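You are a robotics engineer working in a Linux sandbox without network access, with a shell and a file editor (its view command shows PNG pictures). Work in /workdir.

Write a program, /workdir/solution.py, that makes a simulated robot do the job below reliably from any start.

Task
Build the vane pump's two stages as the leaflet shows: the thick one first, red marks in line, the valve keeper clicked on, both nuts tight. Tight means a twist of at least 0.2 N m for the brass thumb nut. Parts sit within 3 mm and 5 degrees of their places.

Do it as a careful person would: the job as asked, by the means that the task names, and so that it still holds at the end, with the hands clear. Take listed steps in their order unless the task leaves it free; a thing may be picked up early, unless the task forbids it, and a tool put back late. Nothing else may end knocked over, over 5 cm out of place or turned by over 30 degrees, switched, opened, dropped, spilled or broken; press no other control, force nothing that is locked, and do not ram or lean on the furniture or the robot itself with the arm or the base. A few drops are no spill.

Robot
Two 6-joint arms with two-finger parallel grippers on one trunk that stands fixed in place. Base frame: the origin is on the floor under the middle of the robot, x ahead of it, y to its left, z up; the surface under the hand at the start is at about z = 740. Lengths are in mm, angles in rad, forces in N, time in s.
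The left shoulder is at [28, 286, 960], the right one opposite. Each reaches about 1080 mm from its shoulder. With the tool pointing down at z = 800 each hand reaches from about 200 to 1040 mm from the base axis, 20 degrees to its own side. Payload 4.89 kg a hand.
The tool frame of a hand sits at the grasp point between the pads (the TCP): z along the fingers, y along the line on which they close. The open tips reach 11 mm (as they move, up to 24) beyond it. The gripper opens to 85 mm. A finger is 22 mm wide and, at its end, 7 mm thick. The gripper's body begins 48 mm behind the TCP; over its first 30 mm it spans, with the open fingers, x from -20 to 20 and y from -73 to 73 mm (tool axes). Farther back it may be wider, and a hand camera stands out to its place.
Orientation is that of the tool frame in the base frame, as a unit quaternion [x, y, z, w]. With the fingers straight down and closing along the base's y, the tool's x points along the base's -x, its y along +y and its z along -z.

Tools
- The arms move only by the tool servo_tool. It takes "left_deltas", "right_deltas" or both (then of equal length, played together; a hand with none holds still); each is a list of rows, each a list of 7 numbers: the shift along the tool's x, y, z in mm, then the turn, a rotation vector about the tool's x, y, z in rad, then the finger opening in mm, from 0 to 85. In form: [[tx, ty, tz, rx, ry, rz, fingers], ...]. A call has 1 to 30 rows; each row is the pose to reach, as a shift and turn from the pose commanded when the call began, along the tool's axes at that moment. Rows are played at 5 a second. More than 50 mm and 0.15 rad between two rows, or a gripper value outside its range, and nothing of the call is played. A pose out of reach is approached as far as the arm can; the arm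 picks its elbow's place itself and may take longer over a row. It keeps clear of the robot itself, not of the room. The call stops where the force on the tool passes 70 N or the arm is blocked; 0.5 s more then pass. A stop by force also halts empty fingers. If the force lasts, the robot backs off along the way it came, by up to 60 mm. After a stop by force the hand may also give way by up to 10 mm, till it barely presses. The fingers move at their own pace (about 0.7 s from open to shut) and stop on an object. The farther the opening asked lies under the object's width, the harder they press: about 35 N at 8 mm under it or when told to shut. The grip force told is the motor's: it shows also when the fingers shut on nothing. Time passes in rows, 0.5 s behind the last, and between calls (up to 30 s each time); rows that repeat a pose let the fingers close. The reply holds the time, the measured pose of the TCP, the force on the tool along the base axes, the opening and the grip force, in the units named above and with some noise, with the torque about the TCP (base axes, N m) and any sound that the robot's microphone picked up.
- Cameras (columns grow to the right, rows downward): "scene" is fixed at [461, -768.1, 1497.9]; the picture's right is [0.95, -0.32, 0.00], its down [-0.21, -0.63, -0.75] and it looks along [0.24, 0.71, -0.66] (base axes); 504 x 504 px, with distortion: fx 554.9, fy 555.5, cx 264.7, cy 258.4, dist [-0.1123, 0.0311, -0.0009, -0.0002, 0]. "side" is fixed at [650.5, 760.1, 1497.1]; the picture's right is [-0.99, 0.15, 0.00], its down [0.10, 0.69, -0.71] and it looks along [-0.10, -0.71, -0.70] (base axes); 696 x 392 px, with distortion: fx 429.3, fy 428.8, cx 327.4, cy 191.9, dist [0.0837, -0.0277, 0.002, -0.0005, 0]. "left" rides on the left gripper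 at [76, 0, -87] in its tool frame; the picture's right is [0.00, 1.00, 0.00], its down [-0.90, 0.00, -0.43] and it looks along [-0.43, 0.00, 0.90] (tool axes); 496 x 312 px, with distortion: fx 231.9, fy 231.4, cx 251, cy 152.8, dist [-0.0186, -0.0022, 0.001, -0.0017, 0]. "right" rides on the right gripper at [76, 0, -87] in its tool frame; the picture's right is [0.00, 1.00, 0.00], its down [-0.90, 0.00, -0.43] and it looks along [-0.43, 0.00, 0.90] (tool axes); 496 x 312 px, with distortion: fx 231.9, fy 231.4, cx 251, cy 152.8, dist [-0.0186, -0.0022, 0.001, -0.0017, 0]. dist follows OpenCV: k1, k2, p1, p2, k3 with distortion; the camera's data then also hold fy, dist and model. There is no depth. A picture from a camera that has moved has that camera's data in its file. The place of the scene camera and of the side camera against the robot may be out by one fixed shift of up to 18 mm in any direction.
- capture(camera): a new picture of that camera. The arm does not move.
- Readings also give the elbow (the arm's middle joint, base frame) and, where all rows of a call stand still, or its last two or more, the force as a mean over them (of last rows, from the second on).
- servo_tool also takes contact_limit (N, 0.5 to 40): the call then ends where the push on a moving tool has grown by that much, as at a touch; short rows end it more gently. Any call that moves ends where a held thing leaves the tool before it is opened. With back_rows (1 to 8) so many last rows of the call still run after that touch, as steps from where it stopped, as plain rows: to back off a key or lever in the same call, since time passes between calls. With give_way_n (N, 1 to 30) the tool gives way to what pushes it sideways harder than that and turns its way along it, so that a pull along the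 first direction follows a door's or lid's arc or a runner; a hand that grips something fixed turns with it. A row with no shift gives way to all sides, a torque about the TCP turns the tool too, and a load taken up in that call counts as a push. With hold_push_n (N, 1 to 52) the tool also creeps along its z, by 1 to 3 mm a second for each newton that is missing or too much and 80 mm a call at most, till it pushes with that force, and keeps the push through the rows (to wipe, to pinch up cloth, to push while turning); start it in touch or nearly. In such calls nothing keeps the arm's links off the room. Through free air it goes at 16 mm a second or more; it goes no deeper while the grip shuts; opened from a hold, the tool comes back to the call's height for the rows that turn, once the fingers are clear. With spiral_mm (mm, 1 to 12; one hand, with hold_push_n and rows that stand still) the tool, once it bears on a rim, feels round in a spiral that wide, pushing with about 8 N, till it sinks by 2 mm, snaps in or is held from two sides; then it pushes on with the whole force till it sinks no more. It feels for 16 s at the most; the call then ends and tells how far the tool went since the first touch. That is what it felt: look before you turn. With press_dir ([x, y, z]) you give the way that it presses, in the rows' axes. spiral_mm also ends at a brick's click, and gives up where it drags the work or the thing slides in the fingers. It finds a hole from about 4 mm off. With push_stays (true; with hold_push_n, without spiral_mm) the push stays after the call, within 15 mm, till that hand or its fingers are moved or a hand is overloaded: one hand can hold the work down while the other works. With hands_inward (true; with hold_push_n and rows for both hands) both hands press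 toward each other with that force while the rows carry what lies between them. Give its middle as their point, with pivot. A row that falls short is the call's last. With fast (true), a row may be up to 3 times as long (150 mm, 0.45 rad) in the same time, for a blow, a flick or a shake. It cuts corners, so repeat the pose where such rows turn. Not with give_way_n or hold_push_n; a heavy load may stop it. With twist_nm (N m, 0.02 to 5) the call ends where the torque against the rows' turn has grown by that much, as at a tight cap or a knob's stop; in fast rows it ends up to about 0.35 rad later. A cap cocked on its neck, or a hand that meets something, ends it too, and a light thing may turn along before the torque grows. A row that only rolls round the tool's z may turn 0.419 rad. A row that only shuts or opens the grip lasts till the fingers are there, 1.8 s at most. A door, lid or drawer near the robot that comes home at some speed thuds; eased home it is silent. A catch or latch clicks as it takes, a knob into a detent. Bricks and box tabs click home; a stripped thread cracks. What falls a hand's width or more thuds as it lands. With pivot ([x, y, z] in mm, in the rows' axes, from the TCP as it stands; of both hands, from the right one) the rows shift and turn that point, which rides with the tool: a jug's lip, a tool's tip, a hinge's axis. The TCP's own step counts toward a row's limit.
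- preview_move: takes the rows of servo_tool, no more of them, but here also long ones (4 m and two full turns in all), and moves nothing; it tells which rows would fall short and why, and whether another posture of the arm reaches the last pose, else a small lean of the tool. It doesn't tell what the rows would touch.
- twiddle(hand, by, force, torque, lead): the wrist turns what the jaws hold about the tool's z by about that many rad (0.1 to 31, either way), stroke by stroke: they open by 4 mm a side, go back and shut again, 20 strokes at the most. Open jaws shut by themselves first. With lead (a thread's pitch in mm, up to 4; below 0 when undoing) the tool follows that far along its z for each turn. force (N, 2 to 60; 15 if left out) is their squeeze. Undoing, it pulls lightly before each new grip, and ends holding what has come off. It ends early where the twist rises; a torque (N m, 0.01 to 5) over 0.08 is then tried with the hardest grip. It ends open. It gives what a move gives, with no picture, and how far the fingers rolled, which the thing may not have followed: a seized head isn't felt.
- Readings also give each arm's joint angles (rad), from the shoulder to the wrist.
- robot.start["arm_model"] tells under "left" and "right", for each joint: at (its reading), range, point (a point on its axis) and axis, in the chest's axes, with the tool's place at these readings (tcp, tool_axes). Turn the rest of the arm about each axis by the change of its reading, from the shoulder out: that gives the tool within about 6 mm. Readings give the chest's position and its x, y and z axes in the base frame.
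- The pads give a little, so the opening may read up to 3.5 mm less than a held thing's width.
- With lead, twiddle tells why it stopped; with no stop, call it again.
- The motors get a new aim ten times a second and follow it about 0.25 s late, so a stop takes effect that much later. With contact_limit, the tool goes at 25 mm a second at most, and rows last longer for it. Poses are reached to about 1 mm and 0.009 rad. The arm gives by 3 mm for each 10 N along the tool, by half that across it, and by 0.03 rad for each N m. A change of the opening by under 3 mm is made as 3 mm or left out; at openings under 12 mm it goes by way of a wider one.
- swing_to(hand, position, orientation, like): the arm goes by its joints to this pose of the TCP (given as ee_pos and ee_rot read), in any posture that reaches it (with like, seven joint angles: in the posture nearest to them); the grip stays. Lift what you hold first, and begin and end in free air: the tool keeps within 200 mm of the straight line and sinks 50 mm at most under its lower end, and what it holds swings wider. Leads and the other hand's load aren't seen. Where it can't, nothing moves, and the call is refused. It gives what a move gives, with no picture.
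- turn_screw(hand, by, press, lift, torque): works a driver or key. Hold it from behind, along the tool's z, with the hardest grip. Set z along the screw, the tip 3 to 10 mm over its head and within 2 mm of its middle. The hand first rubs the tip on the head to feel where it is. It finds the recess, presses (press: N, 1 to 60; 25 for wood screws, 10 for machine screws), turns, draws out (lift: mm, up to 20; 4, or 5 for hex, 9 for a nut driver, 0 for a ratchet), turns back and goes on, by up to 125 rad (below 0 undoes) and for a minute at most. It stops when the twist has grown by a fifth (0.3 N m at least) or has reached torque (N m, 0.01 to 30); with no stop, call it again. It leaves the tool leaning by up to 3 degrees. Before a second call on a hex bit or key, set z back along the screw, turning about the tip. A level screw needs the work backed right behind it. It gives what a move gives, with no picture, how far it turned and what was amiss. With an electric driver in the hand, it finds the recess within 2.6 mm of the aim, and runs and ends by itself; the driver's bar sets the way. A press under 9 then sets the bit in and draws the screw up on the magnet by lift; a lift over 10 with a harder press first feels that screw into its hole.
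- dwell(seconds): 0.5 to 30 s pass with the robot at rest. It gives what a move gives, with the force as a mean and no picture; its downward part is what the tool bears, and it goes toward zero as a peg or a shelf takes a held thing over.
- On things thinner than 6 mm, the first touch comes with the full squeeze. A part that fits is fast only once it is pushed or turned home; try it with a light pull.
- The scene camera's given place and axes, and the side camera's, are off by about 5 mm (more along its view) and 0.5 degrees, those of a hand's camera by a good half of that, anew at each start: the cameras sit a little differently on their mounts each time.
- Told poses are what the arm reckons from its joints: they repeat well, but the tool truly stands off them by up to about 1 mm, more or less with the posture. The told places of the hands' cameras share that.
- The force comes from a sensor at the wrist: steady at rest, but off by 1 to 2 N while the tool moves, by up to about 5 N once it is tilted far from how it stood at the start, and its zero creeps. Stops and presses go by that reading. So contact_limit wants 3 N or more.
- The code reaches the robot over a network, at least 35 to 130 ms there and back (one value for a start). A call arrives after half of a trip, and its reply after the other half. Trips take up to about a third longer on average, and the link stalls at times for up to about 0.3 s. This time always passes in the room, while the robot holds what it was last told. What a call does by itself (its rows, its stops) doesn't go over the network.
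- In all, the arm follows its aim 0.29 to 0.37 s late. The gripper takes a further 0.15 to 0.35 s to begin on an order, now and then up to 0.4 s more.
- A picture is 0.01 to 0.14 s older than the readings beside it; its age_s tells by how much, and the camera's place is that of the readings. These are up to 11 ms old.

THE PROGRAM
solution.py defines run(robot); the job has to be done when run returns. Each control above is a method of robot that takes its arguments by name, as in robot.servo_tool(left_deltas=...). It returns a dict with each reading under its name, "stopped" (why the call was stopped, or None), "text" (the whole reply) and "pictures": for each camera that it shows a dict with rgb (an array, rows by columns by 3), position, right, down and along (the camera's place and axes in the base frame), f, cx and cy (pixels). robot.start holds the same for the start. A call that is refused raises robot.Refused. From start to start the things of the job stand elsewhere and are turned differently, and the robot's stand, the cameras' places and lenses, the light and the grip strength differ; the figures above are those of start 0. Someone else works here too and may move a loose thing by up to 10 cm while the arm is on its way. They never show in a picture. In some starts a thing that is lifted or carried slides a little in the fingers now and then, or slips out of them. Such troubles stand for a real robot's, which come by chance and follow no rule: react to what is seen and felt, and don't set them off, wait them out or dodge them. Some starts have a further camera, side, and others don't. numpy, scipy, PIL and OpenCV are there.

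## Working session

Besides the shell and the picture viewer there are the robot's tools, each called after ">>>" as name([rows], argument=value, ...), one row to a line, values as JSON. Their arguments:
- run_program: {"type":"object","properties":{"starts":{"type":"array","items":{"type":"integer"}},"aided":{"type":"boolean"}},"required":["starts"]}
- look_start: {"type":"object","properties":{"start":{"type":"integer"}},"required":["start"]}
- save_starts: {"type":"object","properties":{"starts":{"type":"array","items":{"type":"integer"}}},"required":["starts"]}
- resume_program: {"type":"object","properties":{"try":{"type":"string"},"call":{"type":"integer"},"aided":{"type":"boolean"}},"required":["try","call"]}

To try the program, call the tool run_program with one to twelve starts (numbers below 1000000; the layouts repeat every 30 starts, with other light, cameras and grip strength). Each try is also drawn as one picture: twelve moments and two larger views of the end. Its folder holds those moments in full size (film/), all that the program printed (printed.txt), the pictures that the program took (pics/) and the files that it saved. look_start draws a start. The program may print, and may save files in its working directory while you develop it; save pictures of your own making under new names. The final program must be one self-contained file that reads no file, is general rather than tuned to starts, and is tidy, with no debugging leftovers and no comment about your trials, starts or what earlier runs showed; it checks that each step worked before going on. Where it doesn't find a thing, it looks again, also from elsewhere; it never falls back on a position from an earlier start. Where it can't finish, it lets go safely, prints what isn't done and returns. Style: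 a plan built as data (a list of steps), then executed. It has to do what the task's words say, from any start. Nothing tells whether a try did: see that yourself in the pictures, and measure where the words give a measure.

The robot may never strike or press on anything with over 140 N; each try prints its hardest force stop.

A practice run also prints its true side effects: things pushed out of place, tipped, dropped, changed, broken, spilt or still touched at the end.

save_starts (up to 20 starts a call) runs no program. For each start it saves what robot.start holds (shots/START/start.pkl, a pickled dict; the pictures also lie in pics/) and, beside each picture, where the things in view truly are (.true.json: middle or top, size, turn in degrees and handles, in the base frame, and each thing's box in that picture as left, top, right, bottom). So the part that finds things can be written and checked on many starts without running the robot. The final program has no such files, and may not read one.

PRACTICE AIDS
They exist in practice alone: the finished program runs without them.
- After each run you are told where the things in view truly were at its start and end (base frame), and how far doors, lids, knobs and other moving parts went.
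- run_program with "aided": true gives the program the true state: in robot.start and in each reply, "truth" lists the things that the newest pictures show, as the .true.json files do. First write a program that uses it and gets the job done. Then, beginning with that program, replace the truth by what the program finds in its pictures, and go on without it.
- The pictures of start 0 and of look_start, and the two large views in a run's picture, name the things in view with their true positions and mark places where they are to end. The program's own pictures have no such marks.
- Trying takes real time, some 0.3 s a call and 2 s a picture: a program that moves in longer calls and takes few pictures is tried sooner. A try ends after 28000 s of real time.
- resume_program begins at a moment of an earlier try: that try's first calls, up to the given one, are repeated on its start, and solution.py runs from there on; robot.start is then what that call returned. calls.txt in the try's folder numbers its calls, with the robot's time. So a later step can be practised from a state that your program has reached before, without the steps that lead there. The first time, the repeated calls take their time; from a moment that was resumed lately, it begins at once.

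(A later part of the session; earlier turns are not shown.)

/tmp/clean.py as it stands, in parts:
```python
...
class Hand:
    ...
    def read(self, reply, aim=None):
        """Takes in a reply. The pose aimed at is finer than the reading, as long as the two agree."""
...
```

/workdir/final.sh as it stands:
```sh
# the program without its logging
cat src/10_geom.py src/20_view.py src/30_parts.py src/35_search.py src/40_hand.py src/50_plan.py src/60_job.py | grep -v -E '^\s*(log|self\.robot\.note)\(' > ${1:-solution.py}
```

>>> run_program(starts=[81,82,83,84,85,86,87,88,89,90])

```text
start 81: the program ran to its end; ended at 2750 s after 1145 calls; force stops 0; side effects: none; picture: runs/055_start81/film.png
truly, at the start (base frame, mm): thick stator middle [846.0, 179.0, 753.0], turned -93.0 degrees; thick rotor middle [909.0, 301.0, 753.0], turned -66.0 degrees; long vane middle [660.0, -225.0, 761.0], turned -93.0 degrees; long vane middle [658.0, -265.0, 761.0], turned -93.0 degrees; thin stator middle [783.0, 344.0, 749.0], turned 114.0 degrees; thin rotor middle [650.0, 237.0, 749.0], turned -40.0 degrees; short vane middle [760.0, -325.0, 749.0], turned 5.0 degrees; short vane middle [574.0, -378.0, 749.0], turned -17.0 degrees; black middle plate middle [646.0, -58.0, 745.0], turned -177.0 degrees; silver end plate middle [643.0, 333.0, 755.0], turned 30.0 degrees; exhaust valve middle [784.0, -160.0, 745.0], turned 96.0 degrees; inlet strainer middle [873.0, -373.0, 755.0], turned 81.0 degrees; blue oil baffle middle [882.0, -237.0, 756.0], turned -88.0 degrees; spacer sleeve middle [658.0, 68.0, 753.0], turned -59.0 degrees; spacer sleeve middle [754.0, -206.0, 753.0], turned -110.0 degrees; valve keeper middle [744.0, -142.0, 746.0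], turned 116.0 degrees
truly, at the end (base frame, mm): thick stator middle [770.0, 20.0, 781.0], turned -90.0 degrees; thick rotor middle [774.0, 20.0, 781.0], turned -90.0 degrees; long vane middle [774.0, 6.0, 781.0], turned 89.0 degrees; long vane middle [774.0, 34.0, 781.0], turned -89.0 degrees; thin stator middle [771.0, 20.0, 813.0], turned -90.0 degrees; thin rotor middle [774.0, 20.0, 813.0], turned -91.0 degrees; short vane middle [773.0, 6.0, 813.0], turned 89.0 degrees; short vane middle [774.0, 34.0, 813.0], turned -90.0 degrees; black middle plate middle [770.0, 20.0, 799.0], turned -90.0 degrees; silver end plate middle [771.0, 20.0, 837.0], turned -90.0 degrees; exhaust valve middle [755.0, 20.0, 839.0], turned -174.0 degrees; inlet strainer middle [770.0, -62.0, 765.0], turned 132.0 degrees; blue oil baffle middle [770.0, 20.0, 862.0], turned 90.0 degrees; spacer sleeve middle [769.0, -16.0, 847.0], turned -65.0 degrees; spacer sleeve middle [770.0, 56.0, 847.0], turned 22.0 degrees; valve keeper middle [755.0, 20.0, 851.0], turned -158.0 degrees
The pump is built.

start 82: the program ran to its end; ended at 1955 s after 769 calls; force stops 0; side effects: none; picture: runs/055_start82/film.png
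truly, at the start (base frame, mm): thick stator middle [397.0, 15.0, 753.0], turned 131.0 degrees; thick rotor middle [646.0, 334.0, 753.0], turned -178.0 degrees; long vane middle [434.0, -169.0, 761.0], turned -92.0 degrees; long vane middle [432.0, -209.0, 761.0], turned -92.0 degrees; thin stator middle [618.0, 236.0, 749.0], turned 69.0 degrees; thin rotor middle [577.0, 348.0, 749.0], turned -49.0 degrees; short vane middle [367.0, -211.0, 749.0], turned 154.0 degrees; short vane middle [483.0, -54.0, 749.0], turned -27.0 degrees; black middle plate middle [432.0, 151.0, 745.0], turned -38.0 degrees; silver end plate middle [461.0, 336.0, 755.0], turned 91.0 degrees; exhaust valve middle [661.0, 15.0, 745.0], turned 94.0 degrees; inlet strainer middle [548.0, -242.0, 755.0], turned 141.0 degrees; blue oil baffle middle [667.0, -265.0, 756.0], turned -105.0 degrees; spacer sleeve middle [498.0, 26.0, 753.0], turned -115.0 degrees; spacer sleeve middle [441.0, -92.0, 753.0], turned 97.0 degrees; valve keeper middle [359.0, -111.0, 746.0], turned 154.0 degrees
truly, at the end (base frame, mm): thick stator middle [571.0, 20.0, 781.0], turned -90.0 degrees; thick rotor middle [574.0, 20.0, 781.0], turned 90.0 degrees; long vane middle [575.0, 5.0, 781.0], turned 91.0 degrees; long vane middle [574.0, 34.0, 781.0], turned -90.0 degrees; thin stator middle [570.0, 20.0, 813.0], turned -90.0 degrees; thin rotor middle [574.0, 20.0, 813.0], turned -90.0 degrees; short vane middle [574.0, 34.0, 813.0], turned -90.0 degrees; short vane middle [574.0, 5.0, 813.0], turned 90.0 degrees; black middle plate middle [570.0, 21.0, 799.0], turned -90.0 degrees; silver end plate middle [570.0, 21.0, 837.0], turned -90.0 degrees; exhaust valve middle [554.0, 21.0, 839.0], turned -171.0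 degrees; inlet strainer middle [570.0, -62.0, 765.0], turned -87.0 degrees; blue oil baffle middle [571.0, 20.0, 862.0], turned 90.0 degrees; spacer sleeve middle [569.0, 56.0, 847.0], turned -113.0 degrees; spacer sleeve middle [569.0, -16.0, 847.0], turned 127.0 degrees; valve keeper middle [554.0, 21.0, 851.0], turned -146.0 degrees
The pump is built.

start 83: the program ran to its end; ended at 1545 s after 612 calls; force stops 0; side effects: none; picture: runs/055_start83/film.png
truly, at the start (base frame, mm): thick stator middle [474.0, 203.0, 753.0], turned 86.0 degrees; thick rotor middle [759.0, 290.0, 753.0], turned -137.0 degrees; long vane middle [496.0, -59.0, 761.0], turned -86.0 degrees; long vane middle [499.0, -99.0, 761.0], turned -86.0 degrees; thin stator middle [731.0, 134.0, 749.0], turned -76.0 degrees; thin rotor middle [726.0, 394.0, 749.0], turned 3.0 degrees; short vane middle [723.0, -269.0, 749.0], turned 4.0 degrees; short vane middle [841.0, -162.0, 749.0], turned -14.0 degrees; black middle plate middle [455.0, 62.0, 745.0], turned 74.0 degrees; silver end plate middle [486.0, 360.0, 755.0], turned 100.0 degrees; exhaust valve middle [415.0, -35.0, 745.0], turned 174.0 degrees; inlet strainer middle [528.0, 5.0, 755.0], turned -112.0 degrees; blue oil baffle middle [660.0, -171.0, 756.0], turned -119.0 degrees; spacer sleeve middle [774.0, -18.0, 753.0], turned -159.0 degrees; spacer sleeve middle [647.0, -264.0, 753.0], turned 76.0 degrees; valve keeper middle [421.0, -121.0, 746.0], turned -88.0 degrees
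truly, at the end (base frame, mm): thick stator middle [620.0, 120.0, 781.0], turned -90.0 degrees; thick rotor middle [624.0, 120.0, 781.0], turned 90.0 degrees; long vane middle [624.0, 105.0, 781.0], turned 89.0 degrees; long vane middle [623.0, 135.0, 781.0], turned 91.0 degrees; thin stator middle [620.0, 119.0, 813.0], turned -90.0 degrees; thin rotor middle [624.0, 120.0, 813.0], turned -90.0 degrees; short vane middle [623.0, 104.0, 813.0], turned 90.0 degrees; short vane middle [624.0, 134.0, 813.0], turned 88.0 degrees; black middle plate middle [620.0, 119.0, 799.0], turned -90.0 degrees; silver end plate middle [621.0, 120.0, 837.0], turned -90.0 degrees; exhaust valve middle [605.0, 121.0, 839.0], turned -97.0 degrees; inlet strainer middle [620.0, 38.0, 765.0], turned -12.0 degrees; blue oil baffle middle [620.0, 120.0, 862.0], turned -90.0 degrees; spacer sleeve middle [619.0, 156.0, 847.0], turned -156.0 degrees; spacer sleeve middle [620.0, 84.0, 847.0], turned 112.0 degrees; valve keeper middle [605.0, 120.0, 851.0], turned -21.0 degrees
The pump is built.

start 84: the program ran to its end; ended at 1575 s after 632 calls; force stops 0; side effects: none; picture: runs/055_start84/film.png
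truly, at the start (base frame, mm): thick stator middle [836.0, 272.0, 753.0], turned 78.0 degrees; thick rotor middle [767.0, 442.0, 753.0], turned -20.0 degrees; long vane middle [577.0, -101.0, 761.0], turned -90.0 degrees; long vane middle [577.0, -141.0, 761.0], turned -90.0 degrees; thin stator middle [641.0, 253.0, 749.0], turned -70.0 degrees; thin rotor middle [741.0, 309.0, 749.0], turned 142.0 degrees; short vane middle [495.0, -92.0, 749.0], turned 96.0 degrees; short vane middle [698.0, -161.0, 749.0], turned -130.0 degrees; black middle plate middle [531.0, 192.0, 745.0], turned 55.0 degrees; silver end plate middle [578.0, 395.0, 755.0], turned 16.0 degrees; exhaust valve middle [505.0, 54.0, 745.0], turned -61.0 degrees; inlet strainer middle [636.0, -298.0, 755.0], turned -170.0 degrees; blue oil baffle middle [820.0, -152.0, 756.0], turned -103.0 degrees; spacer sleeve middle [809.0, 5.0, 753.0], turned 64.0 degrees; spacer sleeve middle [715.0, -218.0, 753.0], turned -51.0 degrees; valve keeper middle [818.0, -230.0, 746.0], turned 2.0 degrees
truly, at the end (base frame, mm): thick stator middle [721.0, 70.0, 781.0], turned -90.0 degrees; thick rotor middle [723.0, 70.0, 781.0], turned -90.0 degrees; long vane middle [723.0, 55.0, 781.0], turned 90.0 degrees; long vane middle [723.0, 84.0, 781.0], turned 89.0 degrees; thin stator middle [721.0, 70.0, 813.0], turned -90.0 degrees; thin rotor middle [724.0, 70.0, 813.0], turned 90.0 degrees; black middle plate middle [720.0, 70.0, 799.0], turned -90.0 degrees; silver end plate middle [720.0, 71.0, 837.0], turned -90.0 degrees; exhaust valve middle [704.0, 71.0, 839.0], turned -124.0 degrees; inlet strainer middle [719.0, -12.0, 765.0], turned -83.0 degrees; blue oil baffle middle [720.0, 70.0, 862.0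], turned -90.0 degrees; spacer sleeve middle [720.0, 106.0, 847.0], turned 123.0 degrees; spacer sleeve middle [720.0, 34.0, 847.0], turned -21.0 degrees; valve keeper middle [704.0, 71.0, 851.0], turned 92.0 degrees; brass thumb nut middle [720.0, 34.0, 872.0], turned 140.0 degrees; brass thumb nut middle [720.0, 106.0, 872.0], turned -137.0 degrees
The pump is built.

start 85: the program ran to its end; ended at 1718 s after 712 calls; force stops 0; side effects: none; picture: runs/055_start85/film.png
truly, at the start (base frame, mm): thick stator middle [670.0, 182.0, 753.0], turned -45.0 degrees; thick rotor middle [659.0, 283.0, 753.0], turned 18.0 degrees; long vane middle [426.0, -113.0, 761.0], turned -76.0 degrees; long vane middle [436.0, -152.0, 761.0], turned -76.0 degrees; thin stator middle [546.0, 264.0, 749.0], turned -11.0 degrees; thin rotor middle [551.0, 367.0, 749.0], turned 115.0 degrees; short vane middle [567.0, -379.0, 749.0], turned -155.0 degrees; short vane middle [355.0, -243.0, 749.0], turned 120.0 degrees; black middle plate middle [434.0, 372.0, 745.0], turned -127.0 degrees; silver end plate middle [413.0, 146.0, 755.0], turned -34.0 degrees; exhaust valve middle [446.0, -13.0, 745.0], turned -103.0 degrees; inlet strainer middle [372.0, -35.0, 755.0], turned 151.0 degrees; blue oil baffle middle [608.0, -201.0, 756.0], turned -108.0 degrees; spacer sleeve middle [421.0, -315.0, 753.0], turned -48.0 degrees; spacer sleeve middle [402.0, 33.0, 753.0], turned -171.0 degrees; valve keeper middle [536.0, -101.0, 746.0], turned -172.0 degrees
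truly, at the end (base frame, mm): thick stator middle [571.0, 70.0, 781.0], turned -90.0 degrees; thick rotor middle [573.0, 70.0, 781.0], turned -89.0 degrees; long vane middle [573.0, 84.0, 781.0], turned 91.0 degrees; long vane middle [574.0, 56.0, 781.0], turned 90.0 degrees; thin stator middle [570.0, 70.0, 813.0], turned -90.0 degrees; thin rotor middle [574.0, 70.0, 813.0], turned -92.0 degrees; short vane middle [573.0, 55.0, 813.0], turned -91.0 degrees; short vane middle [574.0, 85.0, 813.0], turned 89.0 degrees; black middle plate middle [570.0, 70.0, 799.0], turned -90.0 degrees; silver end plate middle [571.0, 70.0, 837.0], turned -90.0 degrees; exhaust valve middle [554.0, 70.0, 839.0], turned -12.0 degrees; inlet strainer middle [571.0, -12.0, 765.0], turned -119.0 degrees; blue oil baffle middle [570.0, 70.0, 862.0], turned 90.0 degrees; spacer sleeve middle [569.0, 34.0, 847.0], turned 26.0 degrees; spacer sleeve middle [569.0, 106.0, 847.0], turned -111.0 degrees; valve keeper middle [555.0, 70.0, 851.0], turned -112.0 degrees
The pump is built.

start 86: the program ran to its end; ended at 1660 s after 642 calls; force stops 0; side effects: none; picture: runs/055_start86/film.png
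truly, at the start (base frame, mm): thick stator middle [745.0, 206.0, 753.0], turned 0.0 degrees; thick rotor middle [794.0, 71.0, 753.0], turned -27.0 degrees; long vane middle [514.0, -229.0, 761.0], turned -85.0 degrees; long vane middle [517.0, -268.0, 761.0], turned -85.0 degrees; thin stator middle [616.0, 182.0, 749.0], turned 12.0 degrees; thin rotor middle [595.0, 278.0, 749.0], turned 81.0 degrees; short vane middle [587.0, -327.0, 749.0], turned 57.0 degrees; short vane middle [731.0, 37.0, 749.0], turned 103.0 degrees; black middle plate middle [506.0, -11.0, 745.0], turned -3.0 degrees; silver end plate middle [493.0, 175.0, 755.0], turned -133.0 degrees; exhaust valve middle [658.0, -186.0, 745.0], turned -118.0 degrees; inlet strainer middle [577.0, -91.0, 755.0], turned 42.0 degrees; blue oil baffle middle [785.0, -273.0, 756.0], turned -119.0 degrees; spacer sleeve middle [663.0, -310.0, 753.0], turned -62.0 degrees; spacer sleeve middle [813.0, -377.0, 753.0], turned 13.0 degrees; valve keeper middle [800.0, -75.0, 746.0], turned 106.0 degrees
truly, at the end (base frame, mm): thick stator middle [670.0, 20.0, 781.0], turned -90.0 degrees; thick rotor middle [674.0, 20.0, 781.0], turned -90.0 degrees; thin stator middle [671.0, 20.0, 813.0], turned -90.0 degrees; thin rotor middle [674.0, 20.0, 813.0], turned -92.0 degrees; short vane middle [674.0, 34.0, 813.0], turned 88.0 degrees; black middle plate middle [670.0, 20.0, 799.0], turned -90.0 degrees; silver end plate middle [669.0, 20.0, 837.0], turned -90.0 degrees; exhaust valve middle [653.0, 20.0, 839.0], turned -28.0 degrees; inlet strainer middle [670.0, -62.0, 765.0], turned 132.0 degrees; blue oil baffle middle [671.0, 20.0, 862.0], turned -90.0 degrees; spacer sleeve middle [670.0, -16.0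, 847.0], turned -21.0 degrees; spacer sleeve middle [669.0, 56.0, 847.0], turned 43.0 degrees; valve keeper middle [653.0, 20.0, 851.0], turned 106.0 degrees; brass thumb nut middle [670.0, -16.0, 872.0], turned 164.0 degrees; brass thumb nut middle [670.0, 56.0, 872.0], turned -93.0 degrees; blue vial middle [560.0, -500.0, 777.0], turned -90.0 degrees
The pump is built.

start 87: the program ran to its end; ended at 1569 s after 639 calls; force stops 0; side effects: none; picture: runs/055_start87/film.png
truly, at the start (base frame, mm): thick stator middle [675.0, 331.0, 753.0], turned -61.0 degrees; thick rotor middle [457.0, 443.0, 753.0], turned 168.0 degrees; long vane middle [428.0, -50.0, 761.0], turned -85.0 degrees; long vane middle [432.0, -90.0, 761.0], turned -85.0 degrees; thin stator middle [750.0, 453.0, 749.0], turned -39.0 degrees; thin rotor middle [472.0, 319.0, 749.0], turned 79.0 degrees; short vane middle [593.0, -47.0, 749.0], turned -63.0 degrees; short vane middle [657.0, -35.0, 749.0], turned 2.0 degrees; black middle plate middle [393.0, 41.0, 745.0], turned -164.0 degrees; silver end plate middle [569.0, 449.0, 755.0], turned 164.0 degrees; exhaust valve middle [721.0, -5.0, 745.0], turned 152.0 degrees; inlet strainer middle [586.0, -274.0, 755.0], turned 171.0 degrees; blue oil baffle middle [630.0, -191.0, 756.0], turned -72.0 degrees; spacer sleeve middle [458.0, -281.0, 753.0], turned -73.0 degrees; spacer sleeve middle [525.0, -229.0, 753.0], turned -18.0 degrees; valve keeper middle [481.0, 128.0, 746.0], turned -78.0 degrees
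truly, at the end (base frame, mm): thick stator middle [570.0, 120.0, 781.0], turned -90.0 degrees; thick rotor middle [574.0, 120.0, 781.0], turned 90.0 degrees; long vane middle [574.0, 106.0, 781.0], turned 90.0 degrees; long vane middle [574.0, 135.0, 781.0], turned 89.0 degrees; thin stator middle [570.0, 120.0, 813.0], turned -91.0 degrees; thin rotor middle [574.0, 120.0, 813.0], turned -91.0 degrees; short vane middle [573.0, 135.0, 813.0], turned 90.0 degrees; short vane middle [574.0, 106.0, 813.0], turned 89.0 degrees; black middle plate middle [570.0, 120.0, 799.0], turned -89.0 degrees; silver end plate middle [569.0, 120.0, 837.0], turned -90.0 degrees; exhaust valve middle [553.0, 120.0, 839.0], turned -146.0 degrees; inlet strainer middle [570.0, 38.0, 765.0], turned -98.0 degrees; blue oil baffle middle [570.0, 119.0, 862.0], turned 90.0 degrees; spacer sleeve middle [570.0, 84.0, 847.0], turned -22.0 degrees; spacer sleeve middle [570.0, 156.0, 847.0], turned 60.0 degrees; valve keeper middle [553.0, 120.0, 851.0], turned -77.0 degrees
The pump is built.

start 88: the program ran to its end; ended at 1903 s after 744 calls; force stops 0; side effects: none; picture: runs/055_start88/film.png
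truly, at the start (base frame, mm): thick stator middle [691.0, 203.0, 753.0], turned 146.0 degrees; thick rotor middle [600.0, 309.0, 753.0], turned -165.0 degrees; long vane middle [472.0, -229.0, 761.0], turned -89.0 degrees; long vane middle [473.0, -269.0, 761.0], turned -89.0 degrees; thin stator middle [496.0, 199.0, 749.0], turned -11.0 degrees; thin rotor middle [532.0, 353.0, 749.0], turned -21.0 degrees; short vane middle [559.0, -261.0, 749.0], turned -122.0 degrees; short vane middle [528.0, -204.0, 749.0], turned -91.0 degrees; black middle plate middle [479.0, -26.0, 745.0], turned 146.0 degrees; silver end plate middle [439.0, 319.0, 755.0], turned 177.0 degrees; exhaust valve middle [732.0, 86.0, 745.0], turned -111.0 degrees; inlet strainer middle [416.0, -248.0, 755.0], turned -22.0 degrees; blue oil baffle middle [646.0, -238.0, 756.0], turned -72.0 degrees; spacer sleeve middle [725.0, -64.0, 753.0], turned -147.0 degrees; spacer sleeve middle [641.0, -162.0, 753.0], turned 98.0 degrees; valve keeper middle [732.0, 17.0, 746.0], turned -59.0 degrees
truly, at the end (base frame, mm): thick stator middle [620.0, 19.0, 781.0], turned -90.0 degrees; thick rotor middle [623.0, 20.0, 781.0], turned 90.0 degrees; long vane middle [624.0, 34.0, 781.0], turned 90.0 degrees; long vane middle [623.0, 4.0, 781.0], turned 88.0 degrees; thin stator middle [621.0, 20.0, 813.0], turned -90.0 degrees; thin rotor middle [623.0, 20.0, 813.0], turned -87.0 degrees; short vane middle [624.0, 5.0, 813.0], turned -89.0 degrees; short vane middle [623.0, 34.0, 813.0], turned 93.0 degrees; black middle plate middle [620.0, 20.0, 799.0], turned -90.0 degrees; silver end plate middle [620.0, 19.0, 837.0], turned -90.0 degrees; exhaust valve middle [604.0, 20.0, 839.0], turned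 -138.0 degrees; inlet strainer middle [620.0, -62.0, 765.0], turned 54.0 degrees; blue oil baffle middle [620.0, 19.0, 862.0], turned 90.0 degrees; spacer sleeve middle [619.0, 56.0, 847.0], turned -148.0 degrees; spacer sleeve middle [620.0, -15.0, 847.0], turned 158.0 degrees; valve keeper middle [604.0, 19.0, 851.0], turned 0.0 degrees
The pump is built.

start 89: the program ran to its end; ended at 1646 s after 640 calls; force stops 0; side effects: none; picture: runs/055_start89/film.png
truly, at the start (base frame, mm): thick stator middle [712.0, 276.0, 753.0], turned -103.0 degrees; thick rotor middle [531.0, 234.0, 753.0], turned 7.0 degrees; long vane middle [517.0, -15.0, 761.0], turned -107.0 degrees; long vane middle [505.0, -53.0, 761.0], turned -107.0 degrees; thin stator middle [785.0, 153.0, 749.0], turned -102.0 degrees; thin rotor middle [455.0, 171.0, 749.0], turned -22.0 degrees; short vane middle [529.0, 152.0, 749.0], turned 85.0 degrees; short vane middle [593.0, -198.0, 749.0], turned -32.0 degrees; black middle plate middle [510.0, 327.0, 745.0], turned -107.0 degrees; silver end plate middle [522.0, 463.0, 755.0], turned -26.0 degrees; exhaust valve middle [623.0, -297.0, 745.0], turned 46.0 degrees; inlet strainer middle [668.0, -335.0, 755.0], turned -20.0 degrees; blue oil baffle middle [686.0, -171.0, 756.0], turned -50.0 degrees; spacer sleeve middle [761.0, -195.0, 753.0], turned -73.0 degrees; spacer sleeve middle [499.0, -230.0, 753.0], turned 82.0 degrees; valve keeper middle [538.0, 61.0, 746.0], turned -63.0 degrees
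truly, at the end (base frame, mm): thick stator middle [670.0, 120.0, 781.0], turned -89.0 degrees; thick rotor middle [674.0, 120.0, 781.0], turned -90.0 degrees; long vane middle [674.0, 134.0, 781.0], turned -90.0 degrees; long vane middle [674.0, 106.0, 781.0], turned -91.0 degrees; thin stator middle [670.0, 121.0, 813.0], turned -90.0 degrees; thin rotor middle [673.0, 120.0, 813.0], turned -91.0 degrees; short vane middle [673.0, 106.0, 813.0], turned -91.0 degrees; short vane middle [673.0, 134.0, 813.0], turned 89.0 degrees; black middle plate middle [670.0, 121.0, 799.0], turned -90.0 degrees; silver end plate middle [669.0, 120.0, 837.0], turned -90.0 degrees; exhaust valve middle [653.0, 120.0, 839.0], turned 173.0 degrees; inlet strainer middle [669.0, 38.0, 765.0], turned 69.0 degrees; blue oil baffle middle [670.0, 120.0, 862.0], turned 90.0 degrees; spacer sleeve middle [670.0, 155.0, 847.0], turned -26.0 degrees; spacer sleeve middle [670.0, 84.0, 847.0], turned 142.0 degrees; valve keeper middle [653.0, 120.0, 851.0], turned -65.0 degrees
The pump is built.

start 90: the program ran to its end; ended at 1456 s after 561 calls; force stops 0; side effects: none; picture: runs/055_start90/film.png
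truly, at the start (base frame, mm): thick stator middle [794.0, 77.0, 753.0], turned 89.0 degrees; thick rotor middle [742.0, 375.0, 753.0], turned -115.0 degrees; long vane middle [483.0, -172.0, 761.0], turned -73.0 degrees; long vane middle [495.0, -210.0, 761.0], turned -73.0 degrees; thin stator middle [489.0, 97.0, 749.0], turned 104.0 degrees; thin rotor middle [610.0, 193.0, 749.0], turned -106.0 degrees; short vane middle [609.0, -363.0, 749.0], turned -20.0 degrees; short vane middle [676.0, -195.0, 749.0], turned 0.0 degrees; black middle plate middle [712.0, 251.0, 745.0], turned 8.0 degrees; silver end plate middle [527.0, 326.0, 755.0], turned 4.0 degrees; exhaust valve middle [487.0, 0.0, 745.0], turned 132.0 degrees; inlet strainer middle [808.0, -395.0, 755.0], turned 89.0 degrees; blue oil baffle middle [753.0, -270.0, 756.0], turned -108.0 degrees; spacer sleeve middle [578.0, 56.0, 753.0], turned -20.0 degrees; spacer sleeve middle [666.0, -376.0, 753.0], turned 99.0 degrees; valve keeper middle [610.0, -221.0, 746.0], turned 62.0 degrees
truly, at the end (base frame, mm): thick stator middle [670.0, 20.0, 781.0], turned -90.0 degrees; thick rotor middle [674.0, 20.0, 781.0], turned 91.0 degrees; long vane middle [674.0, 34.0, 781.0], turned 92.0 degrees; long vane middle [674.0, 5.0, 781.0], turned 91.0 degrees; thin stator middle [671.0, 20.0, 813.0], turned -90.0 degrees; thin rotor middle [674.0, 20.0, 813.0], turned 92.0 degrees; short vane middle [673.0, 34.0, 813.0], turned 91.0 degrees; black middle plate middle [671.0, 20.0, 799.0], turned -90.0 degrees; silver end plate middle [670.0, 20.0, 837.0], turned -90.0 degrees; exhaust valve middle [654.0, 20.0, 839.0], turned 102.0 degrees; inlet strainer middle [670.0, -63.0, 765.0], turned 179.0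 degrees; blue oil baffle middle [670.0, 19.0, 862.0], turned 90.0 degrees; spacer sleeve middle [670.0, 56.0, 847.0], turned -22.0 degrees; spacer sleeve middle [669.0, -16.0, 847.0], turned 159.0 degrees; valve keeper middle [654.0, 20.0, 851.0], turned 95.0 degrees; brass thumb nut middle [670.0, 56.0, 872.0], turned 16.0 degrees
The pump is built.
```

```bash
cd /workdir; for d in runs/055_start*; do echo $d slips $(grep -c ^SLIPPED $d/log.txt) seeks $(grep -c ^seek $d/log.txt) stops $(grep -c "descent stopped" $d/log.txt) nudges $(grep -c ^nudge $d/log.txt) closer $(grep -c closer $d/log.txt); done; awk '/^=====/{h=$0; p=0; next} /SLIPPED|DROP|seek|NO HOLD|IN THE WAY|descent stopped|\[.to.,/ { if(!p) print h; p=1 } p && !/^(descent \[|gauge|grip|lower|spiral|twiddle|press|mark|  !)/' runs/055_start81/log.txt | cut -c1-170 | head -110
```

```text
runs/055_start81 slips 9 seeks 5 stops 0 nudges 0 closer 2
runs/055_start82 slips 3 seeks 2 stops 0 nudges 0 closer 0
runs/055_start83 slips 0 seeks 1 stops 0 nudges 0 closer 0
runs/055_start84 slips 0 seeks 1 stops 0 nudges 0 closer 0
runs/055_start85 slips 4 seeks 2 stops 0 nudges 0 closer 0
runs/055_start86 slips 0 seeks 1 stops 0 nudges 1 closer 1
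runs/055_start87 slips 1 seeks 1 stops 0 nudges 2 closer 0
runs/055_start88 slips 3 seeks 2 stops 0 nudges 0 closer 0
runs/055_start89 slips 2 seeks 1 stops 0 nudges 0 closer 0
runs/055_start90 slips 0 seeks 0 stops 0 nudges 0 closer 0
===== long vane call 147
SLIPPED [676.3, -219.8, 829.3]
inspect long vane 0.61 90 [650.6, -254.7, 757.4] lead 0.65 
inspect long vane 0.61 90 [650.9, -254.8, 757.2] lead 0.65 
hold right 3.1 ['to', [570.0, -280.5, 740.0], 1.0] width 12.0 tool [0.0, 25.0, 23.1] [-0.0, -0.87, -0.5]
hover 0.55 [-0.6, 0.0, 0.0]
down [-0.2, 1.5, -0.4] [1.8, -2.1, -0.5] stopped in row 7 (right hand): the force on the tool changed by as much as was asked; the commanded pose now lies on the row's li
inspect long vane 0.63 0 [570.7, -278.4, 752.6] lead 0.56 
hold right 2.8 seat width 5 tool [2.3, 0.0, 41.9] [0.03, 0.0, -1.0]
hover 0.64 [0.1, -0.6, 0.0]
slot [-0.2, 0.4, 0.0] 0.0 ['TRUE', []]
placed 2 [0.3, -1.3, 1.7] 0.47 
skews [-0.6, -0.2, -0.0] ['TRUE', []]
===== short vane call 338
SLIPPED [636.7, -251.2, 820.9]
inspect short vane 0.07 84 [585.9, -351.2, 754.2] lead 0.4 
seek False [[[595.5, -343.3, 742.4], 0.53, 90]] ['TRUE', []]
inspect short vane 0.63 90 [595.5, -343.5, 742.9] lead 0.76 
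hold right 1.3 ['to', [570.0, -280.5, 757.0], -1.0] width 12.0 tool [0.0, 25.0, -4.5] [0.0, -0.87, 0.5]
hover 0.62 [0.0, -0.2, 0.0]
down [0.4, 0.1, -0.3] [0.9, -2.1, -0.4] stopped in row 7 (right hand): the force on the tool changed by as much as was asked; the commanded pose now lies on the row's lin
inspect short vane 0.63 0 [571.4, -280.1, 748.9] lead 0.61 
hold right 2.8 seat width 5 tool [2.3, 0.0, 33.9] [0.03, 0.0, -1.0]
hover 0.61 [0.0, -0.6, 0.0]
SLIPPED [695.8, -87.5, 821.8]
inspect short vane 0.0 0 [570.1, -279.8, 748.9] lead 0.0 
seek False [[[649.8, -145.6, 746.3], 0.44, 90]] ['TRUE', []]
inspect short vane 0.56 86 [650.1, -145.7, 747.0] lead 0.36 
hold right -5.1 ['to', [660.0, -129.9, 757.4], -1.0] width 5.0 tool [-22.2, 0.0, -2.5] [0.9, 0.0, 0.44]
hover 0.54 [-0.0, 0.4, 0.0]
down [0.4, 0.3, -0.8] [0.5, -2.5, 0.6] stopped in row 7 (right hand): the force on the tool changed by as much as was asked; the commanded pose now lies on the row's line
inspect short vane 0.59 0 [660.6, -129.2, 748.7] lead 0.65 
hold right 3.4 seat width 5 tool [2.3, 0.0, 33.9] [0.03, 0.0, -1.0]
hover 0.64 [-0.6, -0.7, 0.0]
SLIPPED [660.3, -131.1, 799.1]
inspect short vane 0.47 90 [660.3, -120.1, 746.1] lead 0.5 
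inspect short vane 0.5 90 [660.0, -120.3, 746.4] lead 0.51 
hold right -4.6 ['to', [660.0, -130.5, 740.0], 1.0] width 5.0 tool [-21.8, 0.0, 21.4] [0.87, 0.0, -0.5]
hover 0.68 [-0.3, -0.7, 0.0]
down [0.6, 0.6, -1.1] [0.4, -2.3, 0.0] stopped in row 7 (right hand): the force on the tool changed by as much as was asked; the commanded pose now lies on the row's line
inspect short vane 0.59 0 [660.6, -129.3, 748.7] lead 0.65 
hold right 3.4 seat width 5 tool [2.3, 0.0, 33.9] [0.03, 0.0, -1.0]
hover 0.62 [-0.6, -0.8, 0.0]
SLIPPED [706.4, -63.7, 902.5]
inspect short vane 0.0 0 [661.4, -130.0, 748.8] lead 0.0 
seek False [[[689.0, -84.7, 742.7], 0.55, 90]] ['TRUE', []]
inspect short vane 0.62 90 [689.3, -84.5, 742.9] lead 0.71 
hold right 2.2 ['to', [660.0, -70.5, 757.0], -1.0] width 12.0 tool [-0.0, 25.0, -4.5] [0.0, -0.87, 0.5]
hover 0.63 [-0.1, -0.2, 0.0]
down [0.5, 0.4, -0.7] [0.3, -2.4, -0.4] stopped in row 7 (right hand): the force on the tool changed by as much as was asked; the commanded pose now lies on the row's lin
inspect short vane 0.6 0 [660.7, -69.3, 749.0] lead 0.74 
hold right 2.7 seat width 5 tool [2.3, 0.0, 33.9] [0.03, 0.0, -1.0]
hover 0.59 [-0.0, -0.1, 0.0]
SLIPPED [663.8, -69.7, 798.6]
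inspect short vane 0.6 90 [661.5, -54.7, 742.8] lead 0.7 
inspect short vane 0.63 90 [661.3, -54.8, 742.9] lead 0.74 
hold right 0.8 ['to', [660.0, -70.5, 740.0], 1.0] width 12.0 tool [0.0, 25.0, 21.5] [0.0, -0.87, -0.5]
hover 0.62 [0.2, 0.4, 0.0]
down [0.1, 0.0, -0.6] [0.4, -1.9, 0.4] stopped in row 7 (right hand): the force on the tool changed by as much as was asked; the commanded pose now lies on the row's line
inspect short vane 0.6 0 [660.3, -70.4, 749.0] lead 0.7 
hold right 2.7 seat width 5 tool [2.3, 0.0, 33.9] [0.03, 0.0, -1.0]
hover 0.61 [0.1, -0.1, 0.0]
slot [-0.0, 0.7, 0.0] -1.0 ['TRUE', []]
placed 2 [0.4, -1.2, 1.6] 0.48 
skews [-0.7, -1.8, 0.5] ['TRUE', []]
===== end plate call 707
SLIPPED [731.5, 112.7, 911.2]
inspect end plate 0.04 90 [621.3, 355.9, 769.0] lead 0.01 
seek False [[[717.1, 160.9, 746.5], 0.35, 0], [[815.0, 20.3, 769.0], 0.22, 90]] ['TRUE', []]
inspect end plate 0.72 8 [715.7, 159.4, 751.9] lead 0.34 
pin 8
hold left 5.0 seat width 58 tool [-0.0, 0.0, 21.7] [0.0, 0.0, -1.0]
hover 0.72 [0.5, -0.2, 0.0]
placed 2 [-0.3, -0.0, 0.5] 0.63 
===== spacer sleeve call 856
SLIPPED [763.6, -98.9, 873.8]
inspect spacer sleeve 0.05 90 [771.4, -229.1, 747.0] lead 0.01 
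seek False [[[760.4, -135.1, 753.4], 0.52, 0], [[804.6, 0.6, 781.0], 0.21, 0], [[808.0, 17.6, 762.9], 0.19, 0], [[400.3, 562.0, 747.0], 0.15, 90]] ['TRUE', []]
inspect spacer sleeve 0.65 0 [658.1, 67.5, 753.4] lead 0.59 
hold left 1.4 seat width 14 tool [-0.0, 0.0, 36.9] [0.0, 0.0, -1.0]
hover 0.68 [-0.0, -0.1, 0.0]
placed 2 [-0.5, -0.0, 0.8] 0.52 
===== inlet strainer call 1070
SLIPPED [869.3, -370.5, 814.0]
inspect inlet strainer 0.45 82 [876.4, -357.4, 749.9] lead 0.39 
inspect inlet strainer 0.45 82 [876.1, -357.3, 750.6] closer 4 0.3 
inspect inlet strainer 0.46 82 [876.3, -357.5, 750.0] lead 0.31 
hold right -2.8 ['to', [570.0, -280.5, 740.0], 1.0] width 21.9 tool [0.0, 19.4, 34.6] [-0.0, -0.9, -0.44]
hover 0.57 [-0.6, 0.1, 0.0]
down [-0.4, 0.6, -2.1] [0.8, -1.5, 0.3] stopped in row 7 (right hand): the force on the tool changed by as much as was asked; the commanded pose now lies on the row's lin
inspect inlet strainer 0.78 0 [569.7, -280.1, 755.3] lead 0.64 
hold right 7.1 seat width 22 tool [-4.9, 0.0, 49.3] [0.2, 0.0, -0.98]
hover 0.63 [0.3, -0.2, 0.0]
placed 2 [-0.3, 0.0, 0.5] 0.8 
```

View /workdir/runs/055_start81/film.png

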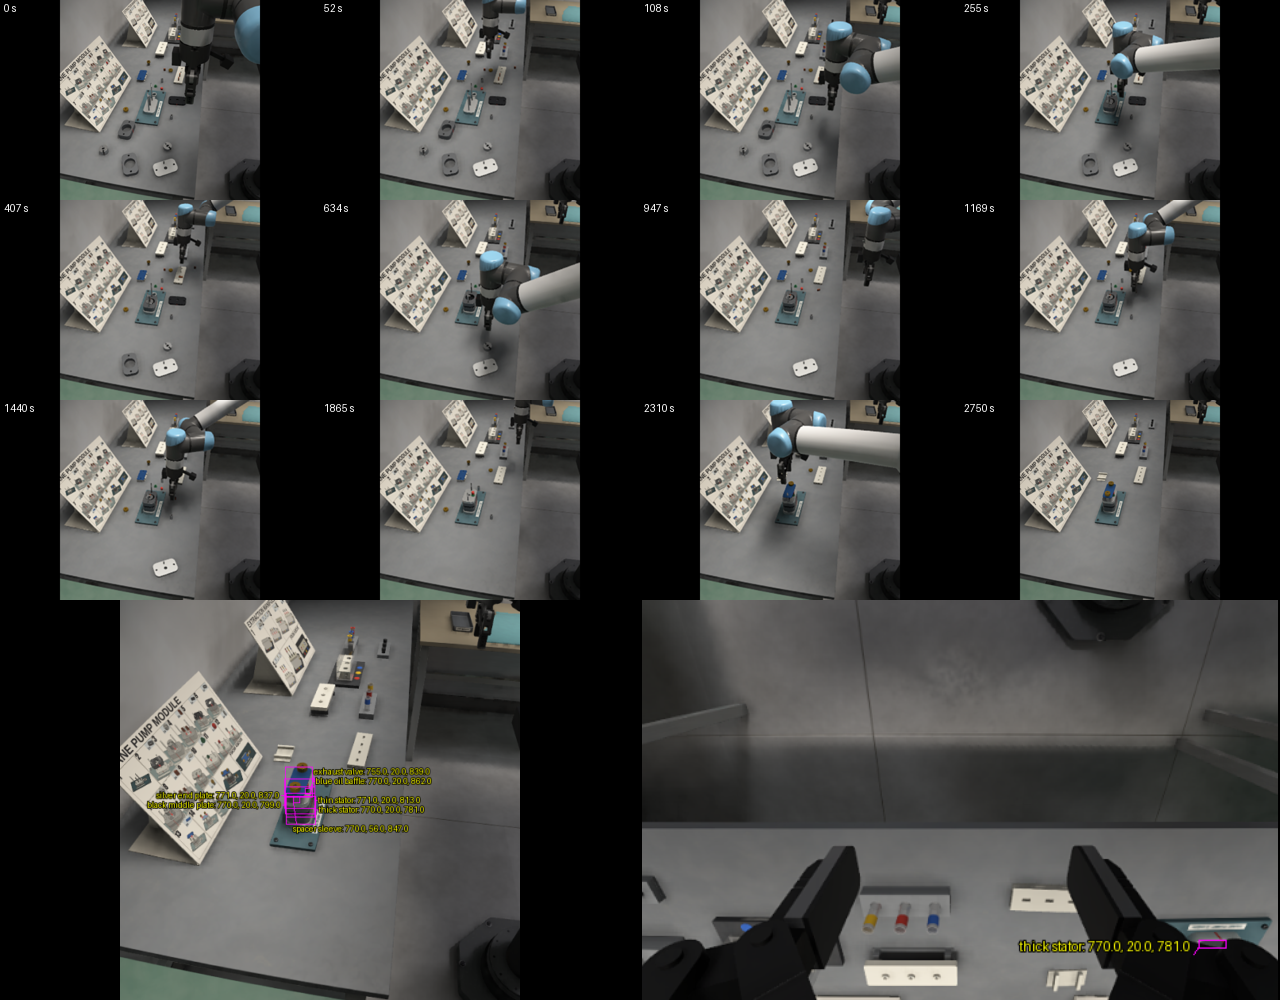

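```bash
cd /workdir; sh final.sh /tmp/final.py; wc /tmp/final.py; awk 'length>120' /tmp/final.py; python -m pyflakes /tmp/final.py 2>&1 | head; grep -n -i -E "truth|log\(|note\(|open\(|pickle|debug|trial|start [0-9]" /tmp/final.py; python - <<'EOF'
import ast,re,collections
src=open('/tmp/final.py').read(); T=ast.parse(src)
names=collections.Counter(re.findall(r'[A-Za-z_]\w*',src))
defs=[n.name for n in ast.walk(T) if isinstance(n,(ast.FunctionDef,ast.ClassDef))]
tops=[t.id for n in T.body if isinstance(n,ast.Assign) for x in n.targets for t in ast.walk(x) if isinstance(t,ast.Name)]
print('unused:',[d for d in defs+tops if names[d]<2])
for f in ast.walk(T):
    if isinstance(f,ast.FunctionDef):
        st={n.id for n in ast.walk(f) if isinstance(n,ast.Name) and isinstance(n.ctx,ast.Store)}|{a.arg for a in f.args.args}
        ld={n.id for n in ast.walk(f) if isinstance(n,ast.Name) and isinstance(n.ctx,ast.Load)}
        u=st-ld-{'_','self'}
        if u: print(f.name,'unused locals',u)
EOF
```

```text
 1824 10934 88380 /tmp/final.py
python3.13: No module named pyflakes
438:        now, before = (np.log(image + 12) for image in (self.smooth, before))
unused: []
```

```bash
cd /workdir; ls v | head -100 | tr '\n' ' '; ls -d runs/00* runs/01[0-4]*; ls runs/002_start1/pics runs/004_start0/pics | head -40
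```

```text
a.png b.png c.png film.png leaf0.png leaf1.png leaf2.png left.png o1.txt o2.txt right.png scene.png sheet0.png sheet1.png side.png t20.png t21.png runs/002_start1
runs/004_start0
runs/005_start0
runs/006_start0
runs/007_start0
runs/008_start0
runs/009_start0
runs/010_start0
runs/011_start0
runs/012_start0
runs/013_start0
runs/014_start0
runs/002_start1/pics:
000_left.json
000_left.png
000_right.json
000_right.png
000_scene.json
000_scene.png
000_side.json
000_side.png

runs/004_start0/pics:
000_left.json
000_left.png
000_right.json
000_right.png
000_scene.json
000_scene.png
000_side.json
000_side.png
003_left.json
003_left.png
006_left.json
006_left.png
008_left.json
008_left.png
010_left.json
010_left.png
012_left.json
012_left.png
015_left.json
015_left.png
017_left.json
017_left.png
019_left.json
019_left.png
021_left.json
021_left.png
```

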